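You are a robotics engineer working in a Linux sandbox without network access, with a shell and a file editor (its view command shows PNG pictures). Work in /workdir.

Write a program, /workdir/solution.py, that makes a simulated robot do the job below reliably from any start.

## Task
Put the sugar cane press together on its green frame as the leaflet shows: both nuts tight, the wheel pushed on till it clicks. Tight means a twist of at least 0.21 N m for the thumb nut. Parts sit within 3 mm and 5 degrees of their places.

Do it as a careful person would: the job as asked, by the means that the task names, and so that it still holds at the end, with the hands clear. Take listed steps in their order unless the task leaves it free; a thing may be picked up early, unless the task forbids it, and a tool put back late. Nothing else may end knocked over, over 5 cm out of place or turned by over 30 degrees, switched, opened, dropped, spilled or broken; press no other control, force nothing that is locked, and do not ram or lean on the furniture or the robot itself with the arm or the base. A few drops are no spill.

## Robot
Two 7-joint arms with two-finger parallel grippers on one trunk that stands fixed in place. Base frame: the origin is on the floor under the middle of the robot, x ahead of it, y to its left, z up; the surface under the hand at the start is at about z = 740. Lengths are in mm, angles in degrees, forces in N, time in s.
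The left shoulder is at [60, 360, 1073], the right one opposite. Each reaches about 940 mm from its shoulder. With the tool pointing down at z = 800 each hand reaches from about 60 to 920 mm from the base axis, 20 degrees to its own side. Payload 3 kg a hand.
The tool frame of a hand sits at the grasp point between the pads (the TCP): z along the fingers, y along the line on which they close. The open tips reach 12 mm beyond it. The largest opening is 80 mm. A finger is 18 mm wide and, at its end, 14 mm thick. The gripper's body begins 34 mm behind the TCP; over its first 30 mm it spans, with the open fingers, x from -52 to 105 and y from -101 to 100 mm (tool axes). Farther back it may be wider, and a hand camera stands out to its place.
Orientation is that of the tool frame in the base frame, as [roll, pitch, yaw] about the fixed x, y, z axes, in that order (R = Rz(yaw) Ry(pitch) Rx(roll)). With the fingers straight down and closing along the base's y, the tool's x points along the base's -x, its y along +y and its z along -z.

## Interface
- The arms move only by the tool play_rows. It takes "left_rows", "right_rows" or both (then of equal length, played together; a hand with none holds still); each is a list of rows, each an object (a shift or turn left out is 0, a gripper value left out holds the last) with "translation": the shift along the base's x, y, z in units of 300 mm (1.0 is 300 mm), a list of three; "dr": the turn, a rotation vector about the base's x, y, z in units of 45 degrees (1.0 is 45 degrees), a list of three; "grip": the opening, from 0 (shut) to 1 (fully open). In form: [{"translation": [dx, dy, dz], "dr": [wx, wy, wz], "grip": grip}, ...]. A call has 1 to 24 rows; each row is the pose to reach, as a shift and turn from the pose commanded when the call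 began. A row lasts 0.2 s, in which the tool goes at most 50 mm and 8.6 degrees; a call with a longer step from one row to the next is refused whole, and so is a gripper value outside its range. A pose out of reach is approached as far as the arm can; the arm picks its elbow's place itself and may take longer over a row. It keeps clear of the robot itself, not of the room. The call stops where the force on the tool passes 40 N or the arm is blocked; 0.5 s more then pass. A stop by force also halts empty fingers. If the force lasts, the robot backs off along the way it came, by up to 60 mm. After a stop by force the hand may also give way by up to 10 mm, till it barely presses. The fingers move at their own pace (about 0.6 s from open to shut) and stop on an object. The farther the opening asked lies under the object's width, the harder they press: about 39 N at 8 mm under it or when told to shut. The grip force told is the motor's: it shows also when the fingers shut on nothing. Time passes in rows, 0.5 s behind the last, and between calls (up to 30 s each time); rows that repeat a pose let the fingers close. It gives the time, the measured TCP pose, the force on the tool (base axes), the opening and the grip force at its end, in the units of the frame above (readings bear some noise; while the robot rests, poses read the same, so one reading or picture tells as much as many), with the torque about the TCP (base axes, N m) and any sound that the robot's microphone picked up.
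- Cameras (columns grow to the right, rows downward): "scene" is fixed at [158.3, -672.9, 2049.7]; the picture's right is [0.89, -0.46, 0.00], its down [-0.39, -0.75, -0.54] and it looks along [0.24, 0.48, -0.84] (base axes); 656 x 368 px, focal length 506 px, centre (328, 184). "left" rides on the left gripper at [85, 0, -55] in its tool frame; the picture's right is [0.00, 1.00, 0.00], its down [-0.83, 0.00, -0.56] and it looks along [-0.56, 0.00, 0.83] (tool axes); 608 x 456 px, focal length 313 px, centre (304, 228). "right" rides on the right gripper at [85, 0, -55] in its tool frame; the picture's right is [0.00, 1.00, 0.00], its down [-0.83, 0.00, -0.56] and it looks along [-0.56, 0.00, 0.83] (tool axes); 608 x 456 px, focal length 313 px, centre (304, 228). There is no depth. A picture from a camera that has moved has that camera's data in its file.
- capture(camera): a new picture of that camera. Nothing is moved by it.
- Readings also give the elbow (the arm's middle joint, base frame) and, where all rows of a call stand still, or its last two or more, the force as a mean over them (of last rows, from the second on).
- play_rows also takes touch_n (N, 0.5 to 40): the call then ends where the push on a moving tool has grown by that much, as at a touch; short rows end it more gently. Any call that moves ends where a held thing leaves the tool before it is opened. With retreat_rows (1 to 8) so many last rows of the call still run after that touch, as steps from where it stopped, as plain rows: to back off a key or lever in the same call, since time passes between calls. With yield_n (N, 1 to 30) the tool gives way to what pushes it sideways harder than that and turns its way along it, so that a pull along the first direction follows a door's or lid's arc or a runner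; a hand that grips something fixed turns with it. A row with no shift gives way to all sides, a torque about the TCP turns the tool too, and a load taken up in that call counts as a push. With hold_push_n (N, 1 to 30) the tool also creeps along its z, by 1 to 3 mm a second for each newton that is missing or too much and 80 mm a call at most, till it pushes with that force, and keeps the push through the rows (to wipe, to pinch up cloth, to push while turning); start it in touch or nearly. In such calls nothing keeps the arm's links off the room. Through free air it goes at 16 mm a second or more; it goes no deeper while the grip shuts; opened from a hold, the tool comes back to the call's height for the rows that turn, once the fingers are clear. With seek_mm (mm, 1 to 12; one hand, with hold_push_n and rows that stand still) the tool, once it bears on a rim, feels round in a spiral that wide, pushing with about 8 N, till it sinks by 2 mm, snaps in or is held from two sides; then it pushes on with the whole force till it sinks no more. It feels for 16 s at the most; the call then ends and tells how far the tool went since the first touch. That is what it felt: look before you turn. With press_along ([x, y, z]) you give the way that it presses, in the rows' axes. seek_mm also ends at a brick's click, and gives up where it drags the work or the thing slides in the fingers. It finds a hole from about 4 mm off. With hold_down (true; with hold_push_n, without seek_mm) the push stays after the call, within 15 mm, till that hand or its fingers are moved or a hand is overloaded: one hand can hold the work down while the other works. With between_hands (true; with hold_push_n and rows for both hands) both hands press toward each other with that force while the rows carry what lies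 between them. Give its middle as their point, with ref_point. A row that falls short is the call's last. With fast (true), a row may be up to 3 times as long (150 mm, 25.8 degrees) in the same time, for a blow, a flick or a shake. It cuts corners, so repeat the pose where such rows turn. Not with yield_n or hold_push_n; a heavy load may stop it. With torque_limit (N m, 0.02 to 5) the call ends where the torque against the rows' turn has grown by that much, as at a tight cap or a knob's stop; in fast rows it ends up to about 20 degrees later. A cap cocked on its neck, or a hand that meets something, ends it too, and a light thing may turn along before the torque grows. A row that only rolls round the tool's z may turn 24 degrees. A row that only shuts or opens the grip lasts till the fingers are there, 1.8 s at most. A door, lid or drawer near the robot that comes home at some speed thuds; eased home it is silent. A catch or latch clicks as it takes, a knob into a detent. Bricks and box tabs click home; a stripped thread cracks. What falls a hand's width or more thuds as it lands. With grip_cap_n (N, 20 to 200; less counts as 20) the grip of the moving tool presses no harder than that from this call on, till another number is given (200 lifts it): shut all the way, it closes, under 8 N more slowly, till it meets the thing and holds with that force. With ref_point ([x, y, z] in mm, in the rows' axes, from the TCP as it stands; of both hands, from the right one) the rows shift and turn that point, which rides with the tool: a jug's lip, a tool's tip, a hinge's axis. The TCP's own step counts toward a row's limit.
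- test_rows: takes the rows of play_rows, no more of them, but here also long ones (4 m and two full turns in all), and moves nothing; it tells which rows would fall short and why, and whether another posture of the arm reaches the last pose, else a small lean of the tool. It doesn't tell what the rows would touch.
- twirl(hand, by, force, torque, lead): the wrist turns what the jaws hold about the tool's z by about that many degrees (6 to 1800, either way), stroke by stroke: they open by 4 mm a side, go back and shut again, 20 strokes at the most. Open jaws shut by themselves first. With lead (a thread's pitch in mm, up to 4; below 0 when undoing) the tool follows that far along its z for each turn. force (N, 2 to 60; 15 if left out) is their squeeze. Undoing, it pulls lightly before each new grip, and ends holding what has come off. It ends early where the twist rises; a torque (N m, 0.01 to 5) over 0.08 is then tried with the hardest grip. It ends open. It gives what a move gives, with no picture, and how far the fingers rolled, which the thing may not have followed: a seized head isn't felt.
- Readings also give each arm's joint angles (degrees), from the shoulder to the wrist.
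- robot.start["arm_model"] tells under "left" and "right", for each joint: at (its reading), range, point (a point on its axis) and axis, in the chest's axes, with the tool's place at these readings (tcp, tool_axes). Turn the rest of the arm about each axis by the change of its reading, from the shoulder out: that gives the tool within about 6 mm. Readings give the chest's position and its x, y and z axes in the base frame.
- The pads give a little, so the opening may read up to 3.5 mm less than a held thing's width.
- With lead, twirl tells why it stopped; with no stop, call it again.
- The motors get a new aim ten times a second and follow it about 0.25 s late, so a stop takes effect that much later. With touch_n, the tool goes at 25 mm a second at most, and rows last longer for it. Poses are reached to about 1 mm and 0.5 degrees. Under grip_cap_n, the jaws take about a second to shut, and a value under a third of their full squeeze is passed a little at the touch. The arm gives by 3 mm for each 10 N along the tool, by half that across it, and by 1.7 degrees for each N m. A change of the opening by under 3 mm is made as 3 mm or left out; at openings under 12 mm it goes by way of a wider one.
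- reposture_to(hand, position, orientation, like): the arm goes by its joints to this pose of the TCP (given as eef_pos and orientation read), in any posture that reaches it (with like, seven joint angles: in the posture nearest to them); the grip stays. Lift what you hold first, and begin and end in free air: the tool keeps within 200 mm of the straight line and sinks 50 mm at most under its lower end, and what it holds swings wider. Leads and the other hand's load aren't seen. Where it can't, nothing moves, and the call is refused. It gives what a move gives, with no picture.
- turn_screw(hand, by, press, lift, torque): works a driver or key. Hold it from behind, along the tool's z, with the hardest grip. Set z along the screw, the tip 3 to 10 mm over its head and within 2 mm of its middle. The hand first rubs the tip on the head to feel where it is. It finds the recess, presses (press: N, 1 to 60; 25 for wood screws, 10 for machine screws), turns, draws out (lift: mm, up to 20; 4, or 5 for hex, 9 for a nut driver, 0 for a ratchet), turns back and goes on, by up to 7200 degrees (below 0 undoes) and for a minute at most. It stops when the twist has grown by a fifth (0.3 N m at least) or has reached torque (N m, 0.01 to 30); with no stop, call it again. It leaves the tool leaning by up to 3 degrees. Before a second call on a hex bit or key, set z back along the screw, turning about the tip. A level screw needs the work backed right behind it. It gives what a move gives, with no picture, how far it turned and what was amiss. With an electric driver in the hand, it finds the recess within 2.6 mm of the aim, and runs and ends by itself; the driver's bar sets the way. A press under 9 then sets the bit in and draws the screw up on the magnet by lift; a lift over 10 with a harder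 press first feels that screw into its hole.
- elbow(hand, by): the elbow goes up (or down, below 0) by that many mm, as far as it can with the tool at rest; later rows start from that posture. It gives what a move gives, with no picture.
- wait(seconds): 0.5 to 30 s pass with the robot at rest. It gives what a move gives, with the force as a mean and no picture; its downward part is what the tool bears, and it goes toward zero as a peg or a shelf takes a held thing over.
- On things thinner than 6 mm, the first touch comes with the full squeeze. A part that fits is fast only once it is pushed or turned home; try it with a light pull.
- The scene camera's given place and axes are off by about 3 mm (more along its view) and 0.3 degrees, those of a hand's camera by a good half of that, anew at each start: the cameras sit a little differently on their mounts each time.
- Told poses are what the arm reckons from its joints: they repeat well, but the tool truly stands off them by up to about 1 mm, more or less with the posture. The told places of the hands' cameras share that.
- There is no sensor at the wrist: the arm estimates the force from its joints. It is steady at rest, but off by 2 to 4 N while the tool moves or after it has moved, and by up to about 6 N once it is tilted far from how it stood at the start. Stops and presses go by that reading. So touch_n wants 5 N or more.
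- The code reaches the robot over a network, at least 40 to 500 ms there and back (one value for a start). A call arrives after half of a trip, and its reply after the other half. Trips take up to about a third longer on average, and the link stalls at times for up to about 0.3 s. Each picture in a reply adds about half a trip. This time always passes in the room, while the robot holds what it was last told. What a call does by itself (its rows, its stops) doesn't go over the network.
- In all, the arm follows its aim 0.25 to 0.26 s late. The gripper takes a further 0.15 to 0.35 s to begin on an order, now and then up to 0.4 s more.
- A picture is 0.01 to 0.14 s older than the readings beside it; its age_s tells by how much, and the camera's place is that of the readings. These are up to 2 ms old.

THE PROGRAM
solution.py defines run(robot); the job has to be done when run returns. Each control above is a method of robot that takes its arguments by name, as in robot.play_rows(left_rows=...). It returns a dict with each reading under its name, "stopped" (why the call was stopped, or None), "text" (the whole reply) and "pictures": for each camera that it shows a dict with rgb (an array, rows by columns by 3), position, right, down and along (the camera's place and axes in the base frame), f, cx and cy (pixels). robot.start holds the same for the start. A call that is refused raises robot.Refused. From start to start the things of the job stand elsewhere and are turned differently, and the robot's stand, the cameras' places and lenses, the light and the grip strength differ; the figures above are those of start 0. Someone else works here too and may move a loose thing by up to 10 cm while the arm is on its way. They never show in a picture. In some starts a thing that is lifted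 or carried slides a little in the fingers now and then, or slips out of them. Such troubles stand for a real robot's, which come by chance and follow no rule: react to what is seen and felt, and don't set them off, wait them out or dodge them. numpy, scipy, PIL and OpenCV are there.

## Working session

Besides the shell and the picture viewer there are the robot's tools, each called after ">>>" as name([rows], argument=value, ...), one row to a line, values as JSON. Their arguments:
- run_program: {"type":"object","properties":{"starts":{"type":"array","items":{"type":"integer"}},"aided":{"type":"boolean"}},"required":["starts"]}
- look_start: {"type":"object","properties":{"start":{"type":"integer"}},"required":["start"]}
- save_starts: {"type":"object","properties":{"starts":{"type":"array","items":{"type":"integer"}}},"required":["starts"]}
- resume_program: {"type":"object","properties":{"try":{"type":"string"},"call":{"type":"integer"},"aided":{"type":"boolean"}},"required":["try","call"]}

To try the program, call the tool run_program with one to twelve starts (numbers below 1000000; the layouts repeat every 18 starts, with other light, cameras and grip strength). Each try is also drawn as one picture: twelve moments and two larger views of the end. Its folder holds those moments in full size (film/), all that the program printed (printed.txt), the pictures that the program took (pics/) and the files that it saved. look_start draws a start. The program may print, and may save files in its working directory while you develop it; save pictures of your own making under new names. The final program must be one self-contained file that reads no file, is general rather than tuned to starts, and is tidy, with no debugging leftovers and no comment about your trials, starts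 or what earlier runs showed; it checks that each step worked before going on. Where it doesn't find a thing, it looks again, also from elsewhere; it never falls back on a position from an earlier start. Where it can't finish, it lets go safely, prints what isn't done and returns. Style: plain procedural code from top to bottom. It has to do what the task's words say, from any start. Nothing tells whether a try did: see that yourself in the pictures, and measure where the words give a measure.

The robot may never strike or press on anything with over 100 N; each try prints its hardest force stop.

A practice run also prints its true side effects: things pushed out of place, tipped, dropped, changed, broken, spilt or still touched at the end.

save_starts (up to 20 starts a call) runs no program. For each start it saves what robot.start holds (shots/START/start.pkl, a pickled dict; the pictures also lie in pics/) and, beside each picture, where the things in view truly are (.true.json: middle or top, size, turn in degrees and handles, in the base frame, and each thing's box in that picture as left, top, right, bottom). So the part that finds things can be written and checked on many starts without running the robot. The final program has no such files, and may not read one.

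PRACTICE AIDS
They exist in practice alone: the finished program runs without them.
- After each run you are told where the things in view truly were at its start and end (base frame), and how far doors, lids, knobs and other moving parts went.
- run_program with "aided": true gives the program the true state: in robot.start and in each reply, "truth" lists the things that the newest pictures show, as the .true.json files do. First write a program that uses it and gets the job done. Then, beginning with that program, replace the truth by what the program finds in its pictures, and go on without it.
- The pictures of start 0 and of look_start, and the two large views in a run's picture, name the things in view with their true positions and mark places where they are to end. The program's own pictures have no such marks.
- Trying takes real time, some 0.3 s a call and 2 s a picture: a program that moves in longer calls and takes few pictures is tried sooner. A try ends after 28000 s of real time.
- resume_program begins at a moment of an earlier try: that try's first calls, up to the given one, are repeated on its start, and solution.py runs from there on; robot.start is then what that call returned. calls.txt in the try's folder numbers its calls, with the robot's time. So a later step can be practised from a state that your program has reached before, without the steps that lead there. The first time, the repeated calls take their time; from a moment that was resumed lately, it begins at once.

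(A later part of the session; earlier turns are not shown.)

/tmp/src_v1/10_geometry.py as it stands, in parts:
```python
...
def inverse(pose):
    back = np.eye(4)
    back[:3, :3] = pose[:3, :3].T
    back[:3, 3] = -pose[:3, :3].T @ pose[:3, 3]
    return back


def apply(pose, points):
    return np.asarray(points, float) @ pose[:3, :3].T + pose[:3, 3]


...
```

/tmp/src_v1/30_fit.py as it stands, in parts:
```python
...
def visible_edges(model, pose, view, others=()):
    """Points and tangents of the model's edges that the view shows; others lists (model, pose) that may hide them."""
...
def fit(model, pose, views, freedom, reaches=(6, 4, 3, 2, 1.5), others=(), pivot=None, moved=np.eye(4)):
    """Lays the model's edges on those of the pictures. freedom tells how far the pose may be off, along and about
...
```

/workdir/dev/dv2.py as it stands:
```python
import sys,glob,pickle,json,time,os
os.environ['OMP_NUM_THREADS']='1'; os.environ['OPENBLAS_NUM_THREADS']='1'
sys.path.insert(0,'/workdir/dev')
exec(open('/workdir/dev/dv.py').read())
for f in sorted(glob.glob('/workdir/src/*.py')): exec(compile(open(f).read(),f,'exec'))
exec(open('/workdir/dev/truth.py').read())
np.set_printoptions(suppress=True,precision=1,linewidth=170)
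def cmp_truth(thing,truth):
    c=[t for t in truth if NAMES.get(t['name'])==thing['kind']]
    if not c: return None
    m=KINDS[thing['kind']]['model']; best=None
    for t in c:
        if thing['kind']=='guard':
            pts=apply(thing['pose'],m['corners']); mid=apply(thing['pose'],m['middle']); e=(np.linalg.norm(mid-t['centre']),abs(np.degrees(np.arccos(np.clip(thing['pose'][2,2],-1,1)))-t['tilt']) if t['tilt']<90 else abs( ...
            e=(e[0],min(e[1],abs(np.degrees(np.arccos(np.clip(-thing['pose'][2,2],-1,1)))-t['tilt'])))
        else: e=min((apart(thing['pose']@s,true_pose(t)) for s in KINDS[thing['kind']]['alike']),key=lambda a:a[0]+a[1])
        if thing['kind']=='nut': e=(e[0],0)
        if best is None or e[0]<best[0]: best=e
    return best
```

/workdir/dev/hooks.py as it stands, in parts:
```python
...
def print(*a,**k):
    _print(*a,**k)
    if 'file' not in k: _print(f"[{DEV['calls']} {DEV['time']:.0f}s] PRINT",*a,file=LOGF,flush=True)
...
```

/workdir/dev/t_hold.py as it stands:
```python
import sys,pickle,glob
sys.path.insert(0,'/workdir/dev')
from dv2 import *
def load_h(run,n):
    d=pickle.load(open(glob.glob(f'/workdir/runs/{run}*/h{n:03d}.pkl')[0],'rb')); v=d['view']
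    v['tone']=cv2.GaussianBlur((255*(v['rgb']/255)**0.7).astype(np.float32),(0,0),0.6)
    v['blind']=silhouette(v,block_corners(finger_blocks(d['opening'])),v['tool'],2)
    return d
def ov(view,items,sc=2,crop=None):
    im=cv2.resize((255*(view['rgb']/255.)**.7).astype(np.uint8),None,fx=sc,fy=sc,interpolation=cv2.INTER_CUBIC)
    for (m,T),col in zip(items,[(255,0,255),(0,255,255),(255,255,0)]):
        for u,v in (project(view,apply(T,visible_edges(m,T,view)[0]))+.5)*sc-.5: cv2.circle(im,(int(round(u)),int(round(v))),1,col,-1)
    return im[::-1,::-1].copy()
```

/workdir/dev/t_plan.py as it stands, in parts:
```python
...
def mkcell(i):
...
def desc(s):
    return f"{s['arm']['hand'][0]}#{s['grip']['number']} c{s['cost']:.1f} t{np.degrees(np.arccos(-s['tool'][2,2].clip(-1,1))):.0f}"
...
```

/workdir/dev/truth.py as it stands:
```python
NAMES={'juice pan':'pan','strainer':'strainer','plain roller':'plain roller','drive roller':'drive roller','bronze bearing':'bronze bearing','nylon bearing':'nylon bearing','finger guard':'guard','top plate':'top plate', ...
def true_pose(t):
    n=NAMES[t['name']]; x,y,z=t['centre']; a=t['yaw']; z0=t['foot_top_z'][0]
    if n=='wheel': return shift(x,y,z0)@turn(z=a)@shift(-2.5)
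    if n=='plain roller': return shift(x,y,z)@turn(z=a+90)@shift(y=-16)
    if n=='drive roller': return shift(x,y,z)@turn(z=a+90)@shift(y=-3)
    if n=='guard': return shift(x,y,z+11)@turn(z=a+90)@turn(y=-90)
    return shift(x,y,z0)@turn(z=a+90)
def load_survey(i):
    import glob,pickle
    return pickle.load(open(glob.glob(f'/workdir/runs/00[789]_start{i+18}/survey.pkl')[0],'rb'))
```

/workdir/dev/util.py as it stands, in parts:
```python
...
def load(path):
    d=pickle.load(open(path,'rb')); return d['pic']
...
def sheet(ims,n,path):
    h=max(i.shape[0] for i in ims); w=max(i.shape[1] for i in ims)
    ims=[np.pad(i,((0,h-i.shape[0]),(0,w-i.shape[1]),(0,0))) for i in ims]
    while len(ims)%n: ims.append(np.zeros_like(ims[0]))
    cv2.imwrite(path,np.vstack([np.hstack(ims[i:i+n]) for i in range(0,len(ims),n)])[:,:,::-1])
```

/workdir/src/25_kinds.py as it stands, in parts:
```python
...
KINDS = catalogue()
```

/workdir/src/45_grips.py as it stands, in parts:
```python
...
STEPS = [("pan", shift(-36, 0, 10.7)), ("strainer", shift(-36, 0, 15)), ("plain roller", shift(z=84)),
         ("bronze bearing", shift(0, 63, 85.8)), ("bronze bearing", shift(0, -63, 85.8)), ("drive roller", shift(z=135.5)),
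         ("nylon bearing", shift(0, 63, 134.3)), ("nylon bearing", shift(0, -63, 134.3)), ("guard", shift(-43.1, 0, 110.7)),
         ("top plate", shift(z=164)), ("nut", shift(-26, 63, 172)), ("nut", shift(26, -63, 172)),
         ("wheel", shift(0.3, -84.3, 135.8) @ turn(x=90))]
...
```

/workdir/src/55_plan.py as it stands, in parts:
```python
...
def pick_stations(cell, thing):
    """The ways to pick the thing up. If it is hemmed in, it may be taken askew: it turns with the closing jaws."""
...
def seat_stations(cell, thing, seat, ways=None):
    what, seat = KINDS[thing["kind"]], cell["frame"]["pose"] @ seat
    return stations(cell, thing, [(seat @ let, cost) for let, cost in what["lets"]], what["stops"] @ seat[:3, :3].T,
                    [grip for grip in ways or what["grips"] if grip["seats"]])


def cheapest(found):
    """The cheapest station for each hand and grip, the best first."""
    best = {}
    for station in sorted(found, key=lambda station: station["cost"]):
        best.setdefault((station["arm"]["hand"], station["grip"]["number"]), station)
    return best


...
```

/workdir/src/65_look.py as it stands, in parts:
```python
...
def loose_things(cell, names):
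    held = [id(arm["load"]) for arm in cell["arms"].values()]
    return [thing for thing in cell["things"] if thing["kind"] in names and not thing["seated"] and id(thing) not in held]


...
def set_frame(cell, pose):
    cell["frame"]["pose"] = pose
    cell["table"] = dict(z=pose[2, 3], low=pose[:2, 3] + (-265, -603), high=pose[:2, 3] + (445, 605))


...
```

```bash
cd /workdir; awk -F'[][ ]' '$2>=84 && $2<=103' runs/023_start71/log.txt | cut -c1-125; awk -F'[][ ]' '$2>=60 && $2<=84' runs/023_start63/log.txt | cut -c1-125;  awk -F'[][ ]' '$2>=45 && $2<=72' runs/023_start56/log.txt | cut -c1-125; ls runs/023_start71/v0[89]*.jpg runs/023_start71/v10*.jpg | xargs -n1 basename | tr '\n' ' '
```

```text
[86 260s]   hold pan [-1.6  0.  -4.6  0.1 30.1  0.5] 0.74 true[-0.5  1.8 -2.3] tilt0
[86 260s]    frame [ 1.8 -0.2  0. ] [-0.  -0.   0.1] 0.21
[88 264s]   hold pan [ 0.4 -0.   0.3 -0.  -0.7  0. ] 0.86 true[-0.6  4.2 -1.4] tilt32
[88 264s]    frame [ 1.2 -0.9 -0.2] [-0.  0. -0.] 0.15
[90 266s]   hold pan [ 0. -0.  0.  0.  0.  0.] 0.86 true[-1.   3.7 -1.3] tilt31
[90 266s]    frame [ 1.5 -1.  -0.2] [-0.  0.  0.] 0.14
[92 273s]  ! play_rows right {'touch_n': 7.0} stopped in row 15 (right hand): the force on the tool changed by as much as was
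[92 273s] touched [-0.1 28.2  0. ]
[93 274s] PRINT Setback: the hand touched something on its way.
[95 285s]  ! reposture_to right {} stopped (right hand): the force on the tool passed its limit at 242 N (the readings are fr
[95 285s] PRINT Setback: the arm was stopped: stopped (right hand): the force on the tool passed its limit at 242 N (the read
[101 292s]   hold pan [-0.   0.  -0.   0.   0.1 -0. ] 0.79 true[ 2.2 -1.6 -1.2] tilt31
[102 295s]  ! play_rows right {'touch_n': 7.0} stopped in row 4 (right hand): the force on the tool changed by as much as was
[102 295s] touched [ -7.7   0.2 -12.3]
[103 295s] PRINT Setback: the hand touched something on its way.
[60 157s]   hold pan [ 0.6  0.2  0.2  0.2  0.2 -0. ] 0.56 true[-1.1 -0.4  1.5] tilt1
[66 165s]   hold pan [-1.5 -0.  -4.8  0.1 30.5 -0.3] 0.74 true[-1.3 -2.1 -5. ] tilt0
[66 165s]    frame [ 1.4 -0.7  0.7] [-0.  0.  0.] 0.29
[68 169s]   hold pan [ 0.1  0.   0.1  0.  -0.2  0. ] 0.77 true[-1.5 -3.6 -3. ] tilt30
[68 169s]    frame [ 0.2 -0.4  0.7] [-0.  0.  0.] 0.13
[70 172s]   hold pan [ 0.  0. -0. -0. -0. -0.] 0.76 true[-1.5 -3.2 -2.9] tilt30
[70 172s]    frame [0.7 0.3 0. ] [ 0.  0. -0.] 0.14
[72 178s]  ! play_rows left {'touch_n': 7.0} stopped in row 12 (left hand): the force on the tool changed by as much as was a
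[72 178s] touched [  0.2 -50.1   0.6]
[73 179s] PRINT Setback: the hand touched something on its way.
[77 214s]   hold pan [ 0.  0. -0.  0.  0. -0.] 0.72 true[-0.1 -5.3 -2.7] tilt30
[78 216s]  ! play_rows left {'touch_n': 7.0} stopped in row 4 (left hand): the force on the tool changed by as much as was as
[78 216s] touched [ -7.2  -0.9 -13.8]
[79 217s] PRINT Setback: the hand touched something on its way.
[83 221s]   hold pan [-0.1 -0.  -0.1 -0.   0.3  0. ] 0.76 true[-0.4 -4.3 -3. ] tilt30
[84 224s]  ! play_rows left {'touch_n': 7.0} stopped in row 4 (left hand): the force on the tool changed by as much as was as
[84 224s] touched [ -7.7  -0.2 -13.6]
[48 111s]   hold pan [-0.  0. -0.  0. -0.  0.] 0.67 true[-0.5  0.7 -0. ] tilt1
[48 111s]    frame [ 1.1 -0.8  1.2] [-0.1  0.1  0.1] 0.43
[50 113s]   hold pan [-0.  0.  0. -0.  0. -0.] 0.66 true[-1.3  0.3 -0.1] tilt1
[50 113s]    frame [ 1.2 -0.9  1. ] [-0.1  0.   0.1] 0.41
[52 115s]   hold pan [-0. -0.  0. -0.  0.  0.] 0.68 true[-0.6  0.3 -0.5] tilt1
[52 115s]    frame [ 1.1 -1.   1.1] [-0.   0.1  0.1] 0.41
[55 125s]   hold pan [ 0.1 -0.1 -0.  -0.1  0.4  0. ] 0.78 true[-1.7  0.7  0. ] tilt0
[55 125s]    frame [ 0.8  0.3 -2.5] [ 0.1 -0.1 -0. ] 0.39
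[57 127s]   hold pan [-0. -0.  0. -0. -0.  0.] 0.75 true[-1.2  1.3 -0.6] tilt1
[57 127s]    frame [ 0.6  0.2 -2.7] [ 0.1 -0.  -0.1] 0.45
[59 131s]  ! play_rows right {'touch_n': 7} stopped in row 5 (right hand): the force on the tool changed by as much as was as
[59 131s] short 10.16 [-0.3  0.4 10.2]
[60 132s]  ! play_rows right {'touch_n': 14, 'yield_n': 4} stopped in row 4 (right hand): the force on the tool changed by as
[60 132s] short 8.66 [ 0.5 -0.6  8.7]
[63 138s] PRINT Setback: the pan did not go in.
[64 138s]   hold pan [-0.2 -0.   0.2 -0.  -1.6 -0.1] 0.83 true[-0.8  0.4 -0.6] tilt2
[64 138s]    frame [ 0.6 -0.7  0. ] [-0. -0.  0.] 0.24
[66 140s]   hold pan [-0. -0.  0. -0. -0. -0.] 0.82 true[-0.9  0.5 -0.4] tilt0
[66 140s]    frame [ 0.9 -1.   1.1] [-0.1  0.1  0.1] 0.41
[68 143s]   hold pan [-0. -0.  0.  0.  0.  0.] 0.81 true[-0.5  0.3 -0.3] tilt0
[68 143s]    frame [ 1.  -0.9  1. ] [-0.   0.   0.1] 0.44
[70 145s]   hold pan [-0. -0.  0.  0.  0. -0.] 0.82 true[-1.   0.9  0.2] tilt0
[70 145s]    frame [ 0.3 -0.9  0.3] [-0.   0.   0.1] 0.3
[72 152s]  ! play_rows right {'touch_n': 7.0} stopped in row 16 (right hand): the held thing left the tool; the commanded pos
[72 152s] LOST pan from pick [ 100.7 -210.9   61.8] in frame [-48.6  -0.9  63. ]
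[72 152s] PRINT Setback: the pan is out of the fingers.
v086.jpg v088.jpg v090.jpg v101.jpg v104.jpg v107.jpg 
```

```bash
cd /workdir && cat > /tmp/t.py <<'EOF'
exec(open('/workdir/dev/dv2.py').read()); exec(open('/workdir/dev/t_hold.py').read().split('from dv2 import *')[1])
ims=[]
for run,n in (('023_start71',86),('023_start63',66),('023_start56',55)):
    d=load_h(run,n); v=d['view']; m=KINDS[d['kind']]['model']; tool=v['tool']; pose=tool@d['hold']
    print(fit(m,pose,[v],np.zeros(6),(2,))[1], len(visible_edges(m,pose,v)[0]), len(visible_edges(m,d['pose'],v)[0]))
    ims.append(ov(v,[(m,pose),(m,d['pose'])],1))
sheet(ims,3,'/tmp/a.png')
EOF
python /tmp/t.py
```

```text
0.5675284725533181 84 20
0.5079443705746985 85 20
0.6581689606362715 62 63
```

View /tmp/a.png

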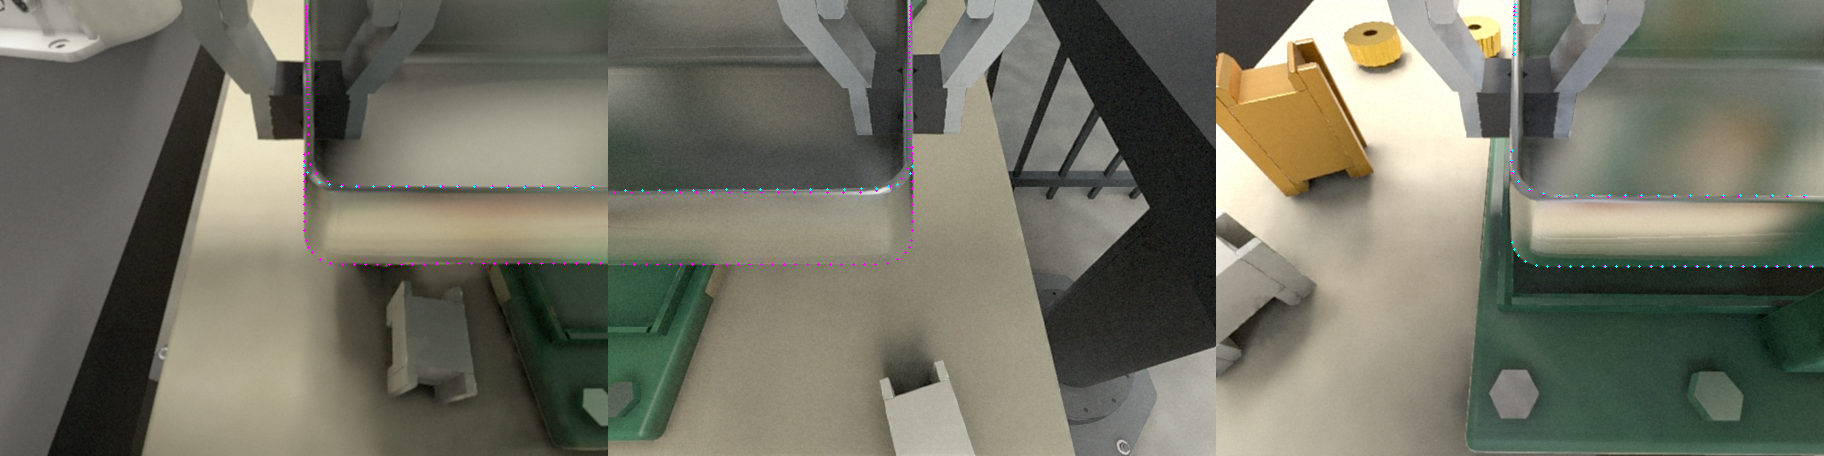

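```bash
cd /workdir && python dev/t_plan.py 3 > /tmp/p0.txt & cd /workdir; cat > /tmp/t.py <<'EOF'
exec(open('/workdir/dev/t_plan.py').read().split("if __name__")[0])
for run,lay in (('57',3),('70',16)):
    f=sorted(glob.glob(f'/workdir/runs/023_start{run}/h*.pkl'))[-1]; d=pickle.load(open(f,'rb'))
    cell=mkcell(lay); cell['things']=d['things']; cell['frame']=d['things'][0]; F=cell['frame']['pose']; set_frame(cell,F)
    print([(t['kind'][:6],apply(inverse(F),t['pose'][:3,3]).round().tolist()) for t in cell['things'] if 'nyl' in t['kind']])
    g=loose_things(cell,['nylon bearing'])[0]
    for tag,S in (('pick',pick_stations(cell,g)),('put',seat_stations(cell,g,STEPS[7][1]))): print(tag,[desc(s) for s in list(cheapest(S).values())[:14]])
EOF
python /tmp/t.py; wait; cat /tmp/p0.txt; grep -h "PLAN nylon" runs/02[23]_*/log.txt | grep -v ASIDE | cut -c1-90
```

```text
[('nylon ', [0.0, 63.0, 134.0]), ('nylon ', [113.0, -60.0, 0.0])]
pick []
put ['r#39 c5.3 t15', 'r#18 c5.3 t15', 'r#23 c5.3 t15', 'r#30 c5.3 t15', 'l#18 c5.4 t15', 'l#39 c5.4 t15', 'l#23 c5.4 t15', 'l#30 c5.4 t15', 'r#3 c5.8 t0', 'r#10 c5.8 t0', 'l#3 c5.9 t0', 'l#10 c5.9 t0', 'r#17 c6.3 t0', 'r#38 c6.3 t0']
[('nylon ', [0.0, 63.0, 134.0]), ('nylon ', [417.0, 76.0, 0.0])]
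pick []
put ['r#18 c5.3 t15', 'r#39 c5.3 t15', 'r#23 c5.3 t15', 'r#30 c5.3 t15', 'l#18 c5.6 t15', 'l#39 c5.6 t15', 'l#23 c5.6 t15', 'l#30 c5.6 t15', 'r#3 c5.8 t0', 'r#10 c5.8 t0', 'l#3 c6.2 t0', 'l#10 c6.2 t0', 'r#17 c6.3 t0', 'r#38 c6.3 t0']
3 32+71s PARK0 nut l#4 c4.2 t15 > l#4 c8.2 t15 n7 L522 hi0 max85 4s | PARK0 nylon  r#25 c9.5 t15 > r#25 c7.6 t15 n8 L515 hi307 max121 3s | guard r#93 c2.9 t14 HAND6.4 l#2 c3.9 t0 n10 L355 hi4 max101 1s @[ 120. -210.  200.] n8 L370 hi370 max144 1s
[209 420s] PLAN nylon bearing r#5 c2.5 o14 b110 t30 > r#5 c5.2 o5 b110 t30 cpu171
[238 471s] PLAN nylon bearing r#39 c2.9 o14 b110 t15 > r#39 c5.3 o14 b110 t15 cpu186
[269 571s] PLAN nylon bearing l#10 c1.7 o14 b110 t0 > l#10 c4.6 o5 b110 t0 cpu212
[297 623s] PLAN nylon bearing r#10 c1.7 o14 b110 t0 > r#10 c5.9 o14 b110 t0 cpu225
[216 443s] PLAN nylon bearing l#3 c2.1 o14 b110 t0 > l#3 c4.7 o5 b110 t0 cpu180
[253 513s] PLAN nylon bearing r#3 c2.3 o14 b110 t0 > r#3 c6.0 o14 b110 t0 cpu201
[191 392s] PLAN nylon bearing r#3 c2.1 o14 b110 t0 > r#3 c4.9 o5 b110 t0 cpu175
[220 451s] PLAN nylon bearing r#40 c3.5 o14 b110 t30 > r#40 c10.0 o5 b110 t30 cpu190
[207 437s] PLAN nylon bearing r#10 c2.7 o14 b110 t0 > r#10 c6.3 o14 b110 t0 cpu208
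[241 520s] PLAN nylon bearing l#10 c1.8 o14 b110 t0 > l#10 c5.8 o14 b110 t0 cpu259
```

```bash
cd /workdir && wc -l src/*.py && ls runs | tail -20
```

```text
  142 src/10_geometry.py
   87 src/20_models.py
   49 src/25_kinds.py
  106 src/30_fit.py
  243 src/35_search.py
   49 src/40_arm.py
   90 src/42_hand.py
   79 src/45_grips.py
  182 src/50_room.py
  212 src/55_plan.py
  110 src/60_moves.py
  136 src/65_look.py
  236 src/70_handle.py
  117 src/90_run.py
 1838 total
019_start40
019_start43
020_start37
020_start38
020_start39
020_start41
021_start41
021_start49
021_start50
021_start51
022_start41
022_start49
022_start50
022_start51
023_start51
023_start56
023_start57
023_start63
023_start70
023_start71
```

```bash
cd /workdir && cat src/10_geometry.py src/20_models.py src/25_kinds.py
```

```text
import itertools

import cv2
import numpy as np
from scipy.spatial import ConvexHull, cKDTree
from scipy.spatial.transform import Rotation


# ---------------------------------------------------------------- poses (4 x 4 matrices, mm and degrees)

def shift(x=0.0, y=0.0, z=0.0):
    pose = np.eye(4)
    pose[:3, 3] = x, y, z
    return pose


def turn(x=0.0, y=0.0, z=0.0):
    """The turn by the rotation vector (x, y, z)."""
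    pose = np.eye(4)
    pose[:3, :3] = cv2.Rodrigues(np.radians([x, y, z]).astype(float))[0]
    return pose


def inverse(pose):
    back = np.eye(4)
    back[:3, :3] = pose[:3, :3].T
    back[:3, 3] = -pose[:3, :3].T @ pose[:3, 3]
    return back


def apply(pose, points):
    return np.asarray(points, float) @ pose[:3, :3].T + pose[:3, 3]


def turn_vector(pose):
    return Rotation.from_matrix(pose[:3, :3]).as_rotvec(degrees=True)


def apart(a, b):
    """How far two poses are apart: (mm, degrees)."""
    return np.linalg.norm(a[:3, 3] - b[:3, 3]), np.linalg.norm(turn_vector(inverse(a) @ b))


def heading(pose):
    return np.degrees(np.arctan2(pose[1, 0], pose[0, 0]))


def unit(vectors):
    return vectors / (np.linalg.norm(vectors, axis=-1, keepdims=True) + 1e-12)


# ---------------------------------------------------------------- shapes: unions of convex solids

def box(xs, ys, zs):
    return np.array(list(itertools.product(xs, ys, zs)), float)


def lathe(profile, axis=2, at=(0, 0, 0), sides=24):
    """Corner points of a convex turned solid; the profile lists (radius, place along the axis)."""
    angles = np.arange(sides) * 2 * np.pi / sides
    rings = [np.c_[r * np.cos(angles), r * np.sin(angles), np.full(sides, h)] for r, h in profile]
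    return np.roll(np.vstack(rings), axis + 1, axis=1) + at


def rounded(half_x, half_y, radius, z):
    """Corner points of a level rectangle with rounded corners."""
    arc = lathe([(radius, z)], sides=16)
    return np.vstack([arc + (sx * (half_x - radius), sy * (half_y - radius), 0) for sx in (1, -1) for sy in (1, -1)])


def rings(profile, axis=2, at=(0, 0, 0), count=20):
    """Edge samples round the inner corners of a turned profile, which has the material on its left."""
    out, up, rows = lathe([(1, 0)], axis, sides=count), np.eye(3)[axis], []
    normals = [out * dh - up * dr for dr, dh in unit(np.diff(profile, axis=0))]
    for (r, h), before, after in zip(profile[1:], normals, normals[1:]):
        rows.append(np.hstack([out * r + up * h + at, np.cross(up, out), before, after]))
    return np.vstack(rows)


def hole(radius, height, facing=1, **place):
    """Edge samples of a hole's rim on a face."""
    return rings([(radius + 1, height), (radius, height), (radius, height - facing)][::facing], **place)


def planes_of(points):
    planes = ConvexHull(points).equations
    return planes[np.unique(planes.round(4) + 0.0, axis=0, return_index=True)[1]]


def depth_in(solids, points):
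    """For each point, how deep it lies in the solid that it is deepest in (below 0: outside all)."""
    return np.max([-(points @ s[:, :3].T + s[:, 3]).max(1) for s in solids], axis=0)


def hull_edges(points, spacing):
    """Samples of a convex solid's edges, as rows of point, tangent and the normals of the two faces."""
    hull = ConvexHull(points)
    normals, rows = hull.equations[:, :3], []
    for i, neighbours in enumerate(hull.neighbors):
        for k, j in enumerate(neighbours):
            if j > i and normals[i] @ normals[j] < 0.9999:
                a, b = points[np.delete(hull.simplices[i], k)]
                count = max(1, round(np.linalg.norm(b - a) / spacing))
                along = (np.arange(count)[:, None] + 0.5) / count
                rows.append(np.hstack([a + along * (b - a), np.tile(np.r_[unit(b - a), normals[i], normals[j]], (count, 1))]))
    return np.vstack(rows)


def hull_skin(points, spacing):
    """Points spread over a convex solid's faces."""
    patches = []
    for corners in points[ConvexHull(points).simplices]:
        count = int(np.ptp(corners, axis=0).max() / spacing * 1.5) + 1
        u, v = np.triu_indices(count + 1)
        patches.append(np.c_[u, v - u, count - v] / count @ corners)
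    skin = np.vstack(patches)
    return skin[np.unique((skin / spacing).round(), axis=0, return_index=True)[1]]


def shape(pieces, spacing, marks=(), bare=()):
    """A thing's model: convex solids, points on their skin, and samples of the edges that a camera can see.
    marks are further edges, bare are further solids whose own edges don't show."""
    solids = [planes_of(p) for p in [*pieces, *bare]]
    edges = np.vstack([np.empty((0, 12))] + [hull_edges(p, spacing) for p in pieces])
    point, first, second = edges[:, :3], edges[:, 6:9], edges[:, 9:]
    keep = depth_in(solids, point + 0.1 * unit(first + second)) < 0.05
    for face, other in ((first, second), (second, first)):
        onward = point + 0.4 * unit(other - face * (face * other).sum(1, keepdims=True))
        keep &= (depth_in(solids, onward - 0.02 * face) < 0) | (depth_in(solids, onward + 0.02 * face) > 0)
    edges = np.vstack([edges[keep], *marks])
    skin = np.vstack([hull_skin(p, 1.4 * spacing) for p in [*pieces, *bare]])
    skin = skin[depth_in(solids, skin) < 0.1]
    corners = np.vstack([*pieces, *bare])
    corners = corners[ConvexHull(corners).vertices]
    middle = (corners.min(0) + corners.max(0)) / 2
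    return dict(pieces=[*pieces, *bare], solids=solids, edges=edges, corners=corners, skin=np.vstack([skin, corners]),
                middle=middle, radius=np.linalg.norm(corners - middle, axis=1).max())


def thinned(rows, count):
    """At most so many of the rows, evenly picked."""
    return rows[np.unique(np.arange(count) * len(rows) // count)] if len(rows) else rows


# ---------------------------------------------------------------- the press and its parts
# The frame's axes: the origin is on the table under the middle of the rollers, x points away from the guard's side,
# y toward the gears, z up. Each part's axes are the frame's when it is in place, but for the wheel's (z along its hub).

BOTH = (1, -1)


def frame_shape():
    pieces = [box((-121.5, 55.7), (-87.5, 87.5), (0, 10)), box((-115.4, -113), (-50.5, 50.5), (10, 16.5)),
              box((41, 43.4), (-50.5, 50.5), (10, 16.5))]
    for s in BOTH:
        side, bush = (s * 56.3, s * 69.7), (s * 52.5, s * 73.5)
        pieces += [box((-115.4, 43.4), (s * 50.5, s * 52.9), (10, 16.5)), box((-39.7, 39.7), side, (10, 69.5)),
                   box((-12.6, 12.6), bush, (69.5, 76)), box((-46.3, -39.7), (s * 66, s * 69.7), (54.5, 114)),
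                   np.vstack([box((-50.6, -46.3), side, (54.5, 114)), box((-50.6, -49.4), side, (119,))]),
                   lathe([(4, 164), (4, 186.5), (2.8, 188)], at=(-s * 26, s * 63, 0), sides=16)]
        pieces += [lathe([(6.2, 10), (6.2, 15)], at=(x, s * 76, 0), sides=6) for x in (-110, -60)]
        for t in BOTH:
            pieces += [np.vstack([box((t * 12.6, t * 39.7), side, (69.5, 161)), box((t * 15.6, t * 39.7), side, (164,))]),
                       box((t * 8.5, t * 12.6), bush, (76, 85))]
    return shape(pieces, 3)


def pan_shape():
    walls = [box((s * 72, s * 74), (-44, 44), (1, 29.8)) for s in BOTH] + [box((-70, 70), (s * 46, s * 47.8), (1, 29.8)) for s in BOTH]
    rim = hull_edges(np.vstack([rounded(74.2, 48.1, 7.5, 30), rounded(74.2, 48.1, 7.5, 0)]), 3)
    foot = hull_edges(np.vstack([rounded(74.9 - d, 48.8 - d, 8 - d, z) for d, z in ((4, 0), (2, 0.5), (0.5, 2), (0, 4), (0, 30))]), 3)
    return shape([], 3, [rim[rim[:, 2] > 29], foot[foot[:, 2] < 5]], walls + [box((-71, 71), (-45, 45), (0, 2))])


def strainer_shape():
    legs = [box((-57, 57), (s * 37.5, s * 39.5), (0, 10.5)) for s in BOTH]
    tab = box((-3.9, 3.9), (-15.7, 15.7), (12.8, 36))
    return shape([box((-69, 69), (-43, 43), (10.5, 12.8)), tab], 3, [hull_edges(tab, 2)], legs)


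def roller_shape(end, tip=()):
    profiles = [[(24.3, -35), (24.3, 35)], [(8, -52), (12, -48.5), (12, 48.5), (8, 52)], [(8, -end), (8, 98)],
                [(26, 98), (26, 111.5)], *tip]
    return shape([lathe(profile, 1) for profile in profiles], 3)


def bearing_shape(height, notch, floor):
    pieces = [box((-12, 12), (-10.5, 10.5), (notch, floor))]
    for s in BOTH:
        pieces += [box((s * 8.5, s * 12), (-10.5, 10.5), (0, height))]
        pieces += [box((s * 12, s * 18), (t * 7.6, t * 10.5), (0, height)) for t in BOTH]
    return shape(pieces, 2)


def guard_shape():
    rims = [hole(16, 2.5, axis=0, count=30), rings([(16, -20), (16, -24.5), (19, -24.5), (19, -20)], 0, count=30)]
    model = shape([box((-2.5, 2.5), (-65, 65), (-50, 50))], 3, rims, [lathe([(18.8, -2.5), (18.8, -24.5)], 0)])
    return dict(model, skin=np.vstack([model["skin"][np.hypot(*model["skin"][:, 1:].T) > 16], rims[0][:, :3]]))


def plate_shape():
    holes = [hole(5, 8, at=(-s * 26, s * 63, 0)) for s in BOTH]
    return shape([box((-38, 38), (-78, 78), (0, 8)), box((-7, 7), (-28, 28), (8, 28))], 3, holes)


def nut_shape():
    return shape([lathe([(14.6, 5), (14.6, 16)], sides=30), lathe([(8.8, 0), (8.8, 5)])], 2, [hole(4.2, 16), hole(4.2, 0, -1)])


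def wheel_shape():
    pieces = [lathe([(15.1, 0), (15.1, 30), (11.1, 34)]), lathe([(7, 11), (11, 35), (11, 52), (8, 64)], at=(70, 0, 0))]
    pieces += [apply(turn(z=60 * k), lathe([(3.8, 13), (3.8, 66)], 0, (0, 0, 5.8), 12)) for k in range(6)]
    rim = [apply(turn(z=20 * k), lathe([(5, -13), (5, 13)], 1, (69.5, 0, 5.8), 8)) for k in range(18)]
    round_it = np.radians(np.arange(0, 391, 30))
    return shape(pieces, 4, [rings(np.c_[70 + 5.7 * np.cos(round_it), 5.8 + 5.7 * np.sin(round_it)], count=72)], rim)


def rest_shape():
    horns = [box((x + t * 10.3, x + t * 26), (s * 58, s * 68), (6, 38)) for x in (39, -39) for s in BOTH for t in BOTH]
    return shape([box((-66, 66), (-75, 75), (0, 6)), *horns], 4)


def stand_shape():
    return shape([box((-30, 30), (-75, 75), (0, 10))] + [box((s * 3.1, s * 8.4), (-70, 70), (10, 27)) for s in BOTH], 4)


def leaflet_shape():
    sheet = np.vstack([box((-97, -94), (-210, 210), (4,)), box((51, 54), (-210, 210), (265,))])
    return shape([sheet], 7, bare=[np.vstack([box((-90, 96), (-200, 200), (0,)), box((20,), (-200, 200), (190,))])])


def resting(model, tip=np.eye(4), height=0.0):
    """The pose of a thing that is tipped like this and lies on the table (or so far above it), over the origin."""
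    x, y, _ = apply(tip, model["middle"])
    return shift(-x, -y, height - apply(tip, model["corners"])[:, 2].min()) @ tip


def kind(model, colour, alike=(), tips=(), lies=((np.eye(4), 0),), play=0.5, accent=None, faces_robot=False):
    """alike: the turns that leave it looking the same. lies: how it usually lies, as (tip, height over the table);
    tips: how it may lie after a fall. play: how many degrees and mm it may be off such a pose.
    accent: a second colour and the places that have it."""
    rests = [resting(model, *lie) for lie in lies]
    sizes = [ConvexHull(piece).area for piece in model["pieces"]]
    places = np.vstack([thinned(hull_skin(0.6 * piece + 0.4 * piece.mean(0), 3), 1 + int(60 * size / sum(sizes)))
                        for piece, size in zip(model["pieces"], sizes)])
    if accent:
        places = places[np.linalg.norm(places - accent[1].mean(0), axis=1) > 22]
    return dict(model=model, colour=colour, paint=[(colour, places)] + [accent] * bool(accent), alike=[np.eye(4), *alike],
                rests=rests, falls=rests + [resting(model, tip) for tip in tips], play=play, faces_robot=faces_robot)


def catalogue():
    half, gear = turn(z=180), lathe([(19, 105)], 1, sides=12)
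    over = shift(z=24) @ turn(x=180) @ shift(z=-24)
    down, up = turn(y=-90), turn(y=90)
    guard_lies = [(down, 0), (up, 0), (np.eye(4), 0), (turn(y=20) @ down, 0), (turn(x=18) @ down, 0), (up, 25),
                  (turn(y=15) @ up, 0), (turn(x=15) @ up, 0), (np.eye(4), 10)]
    on_rest, rolled = [(np.eye(4), 10)], [turn(y=a) for a in range(15, 360, 15)]
    return {
        "frame": kind(frame_shape(), "green", faces_robot=True),
        "leaflet": kind(leaflet_shape(), "pale", faces_robot=True),
        "rest": kind(rest_shape(), "wood", alike=[half]),
        "stand": kind(stand_shape(), "wood", alike=[half]),
        "pan": kind(pan_shape(), "pale", [half], [turn(x=180)]),
        "strainer": kind(strainer_shape(), "pale", [half], [turn(y=160)]),
        "plain roller": kind(roller_shape(81), "pale", rolled, [np.eye(4)], on_rest, accent=("brass", gear)),
        "drive roller": kind(roller_shape(85, [[(4, -106), (6, -103), (6, -85)]]), "pale", rolled, [np.eye(4)], on_rest,
                             accent=("dark", gear)),
        "bronze bearing": kind(bearing_shape(48, 7, 41), "brass", [half, over, half @ over], [turn(x=90), turn(y=90)]),
        "nylon bearing": kind(bearing_shape(29, 9, 29), "pale", [half], [turn(x=90), turn(y=90), turn(x=180)]),
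        "guard": kind(guard_shape(), "red", alike=[turn(x=180)], lies=guard_lies, tips=[turn(x=90)], play=12),
        "top plate": kind(plate_shape(), "green", [half], [turn(x=180), turn(y=147)]),
        "nut": kind(nut_shape(), "brass", [turn(z=a) for a in range(30, 360, 30)], [turn(x=180), turn(x=90)]),
        "wheel": kind(wheel_shape(), "red", tips=[turn(y=158)], accent=("wood", lathe([(5, 45), (5, 60)], at=(70, 0, 0), sides=6))),
    }


KINDS = catalogue()
```

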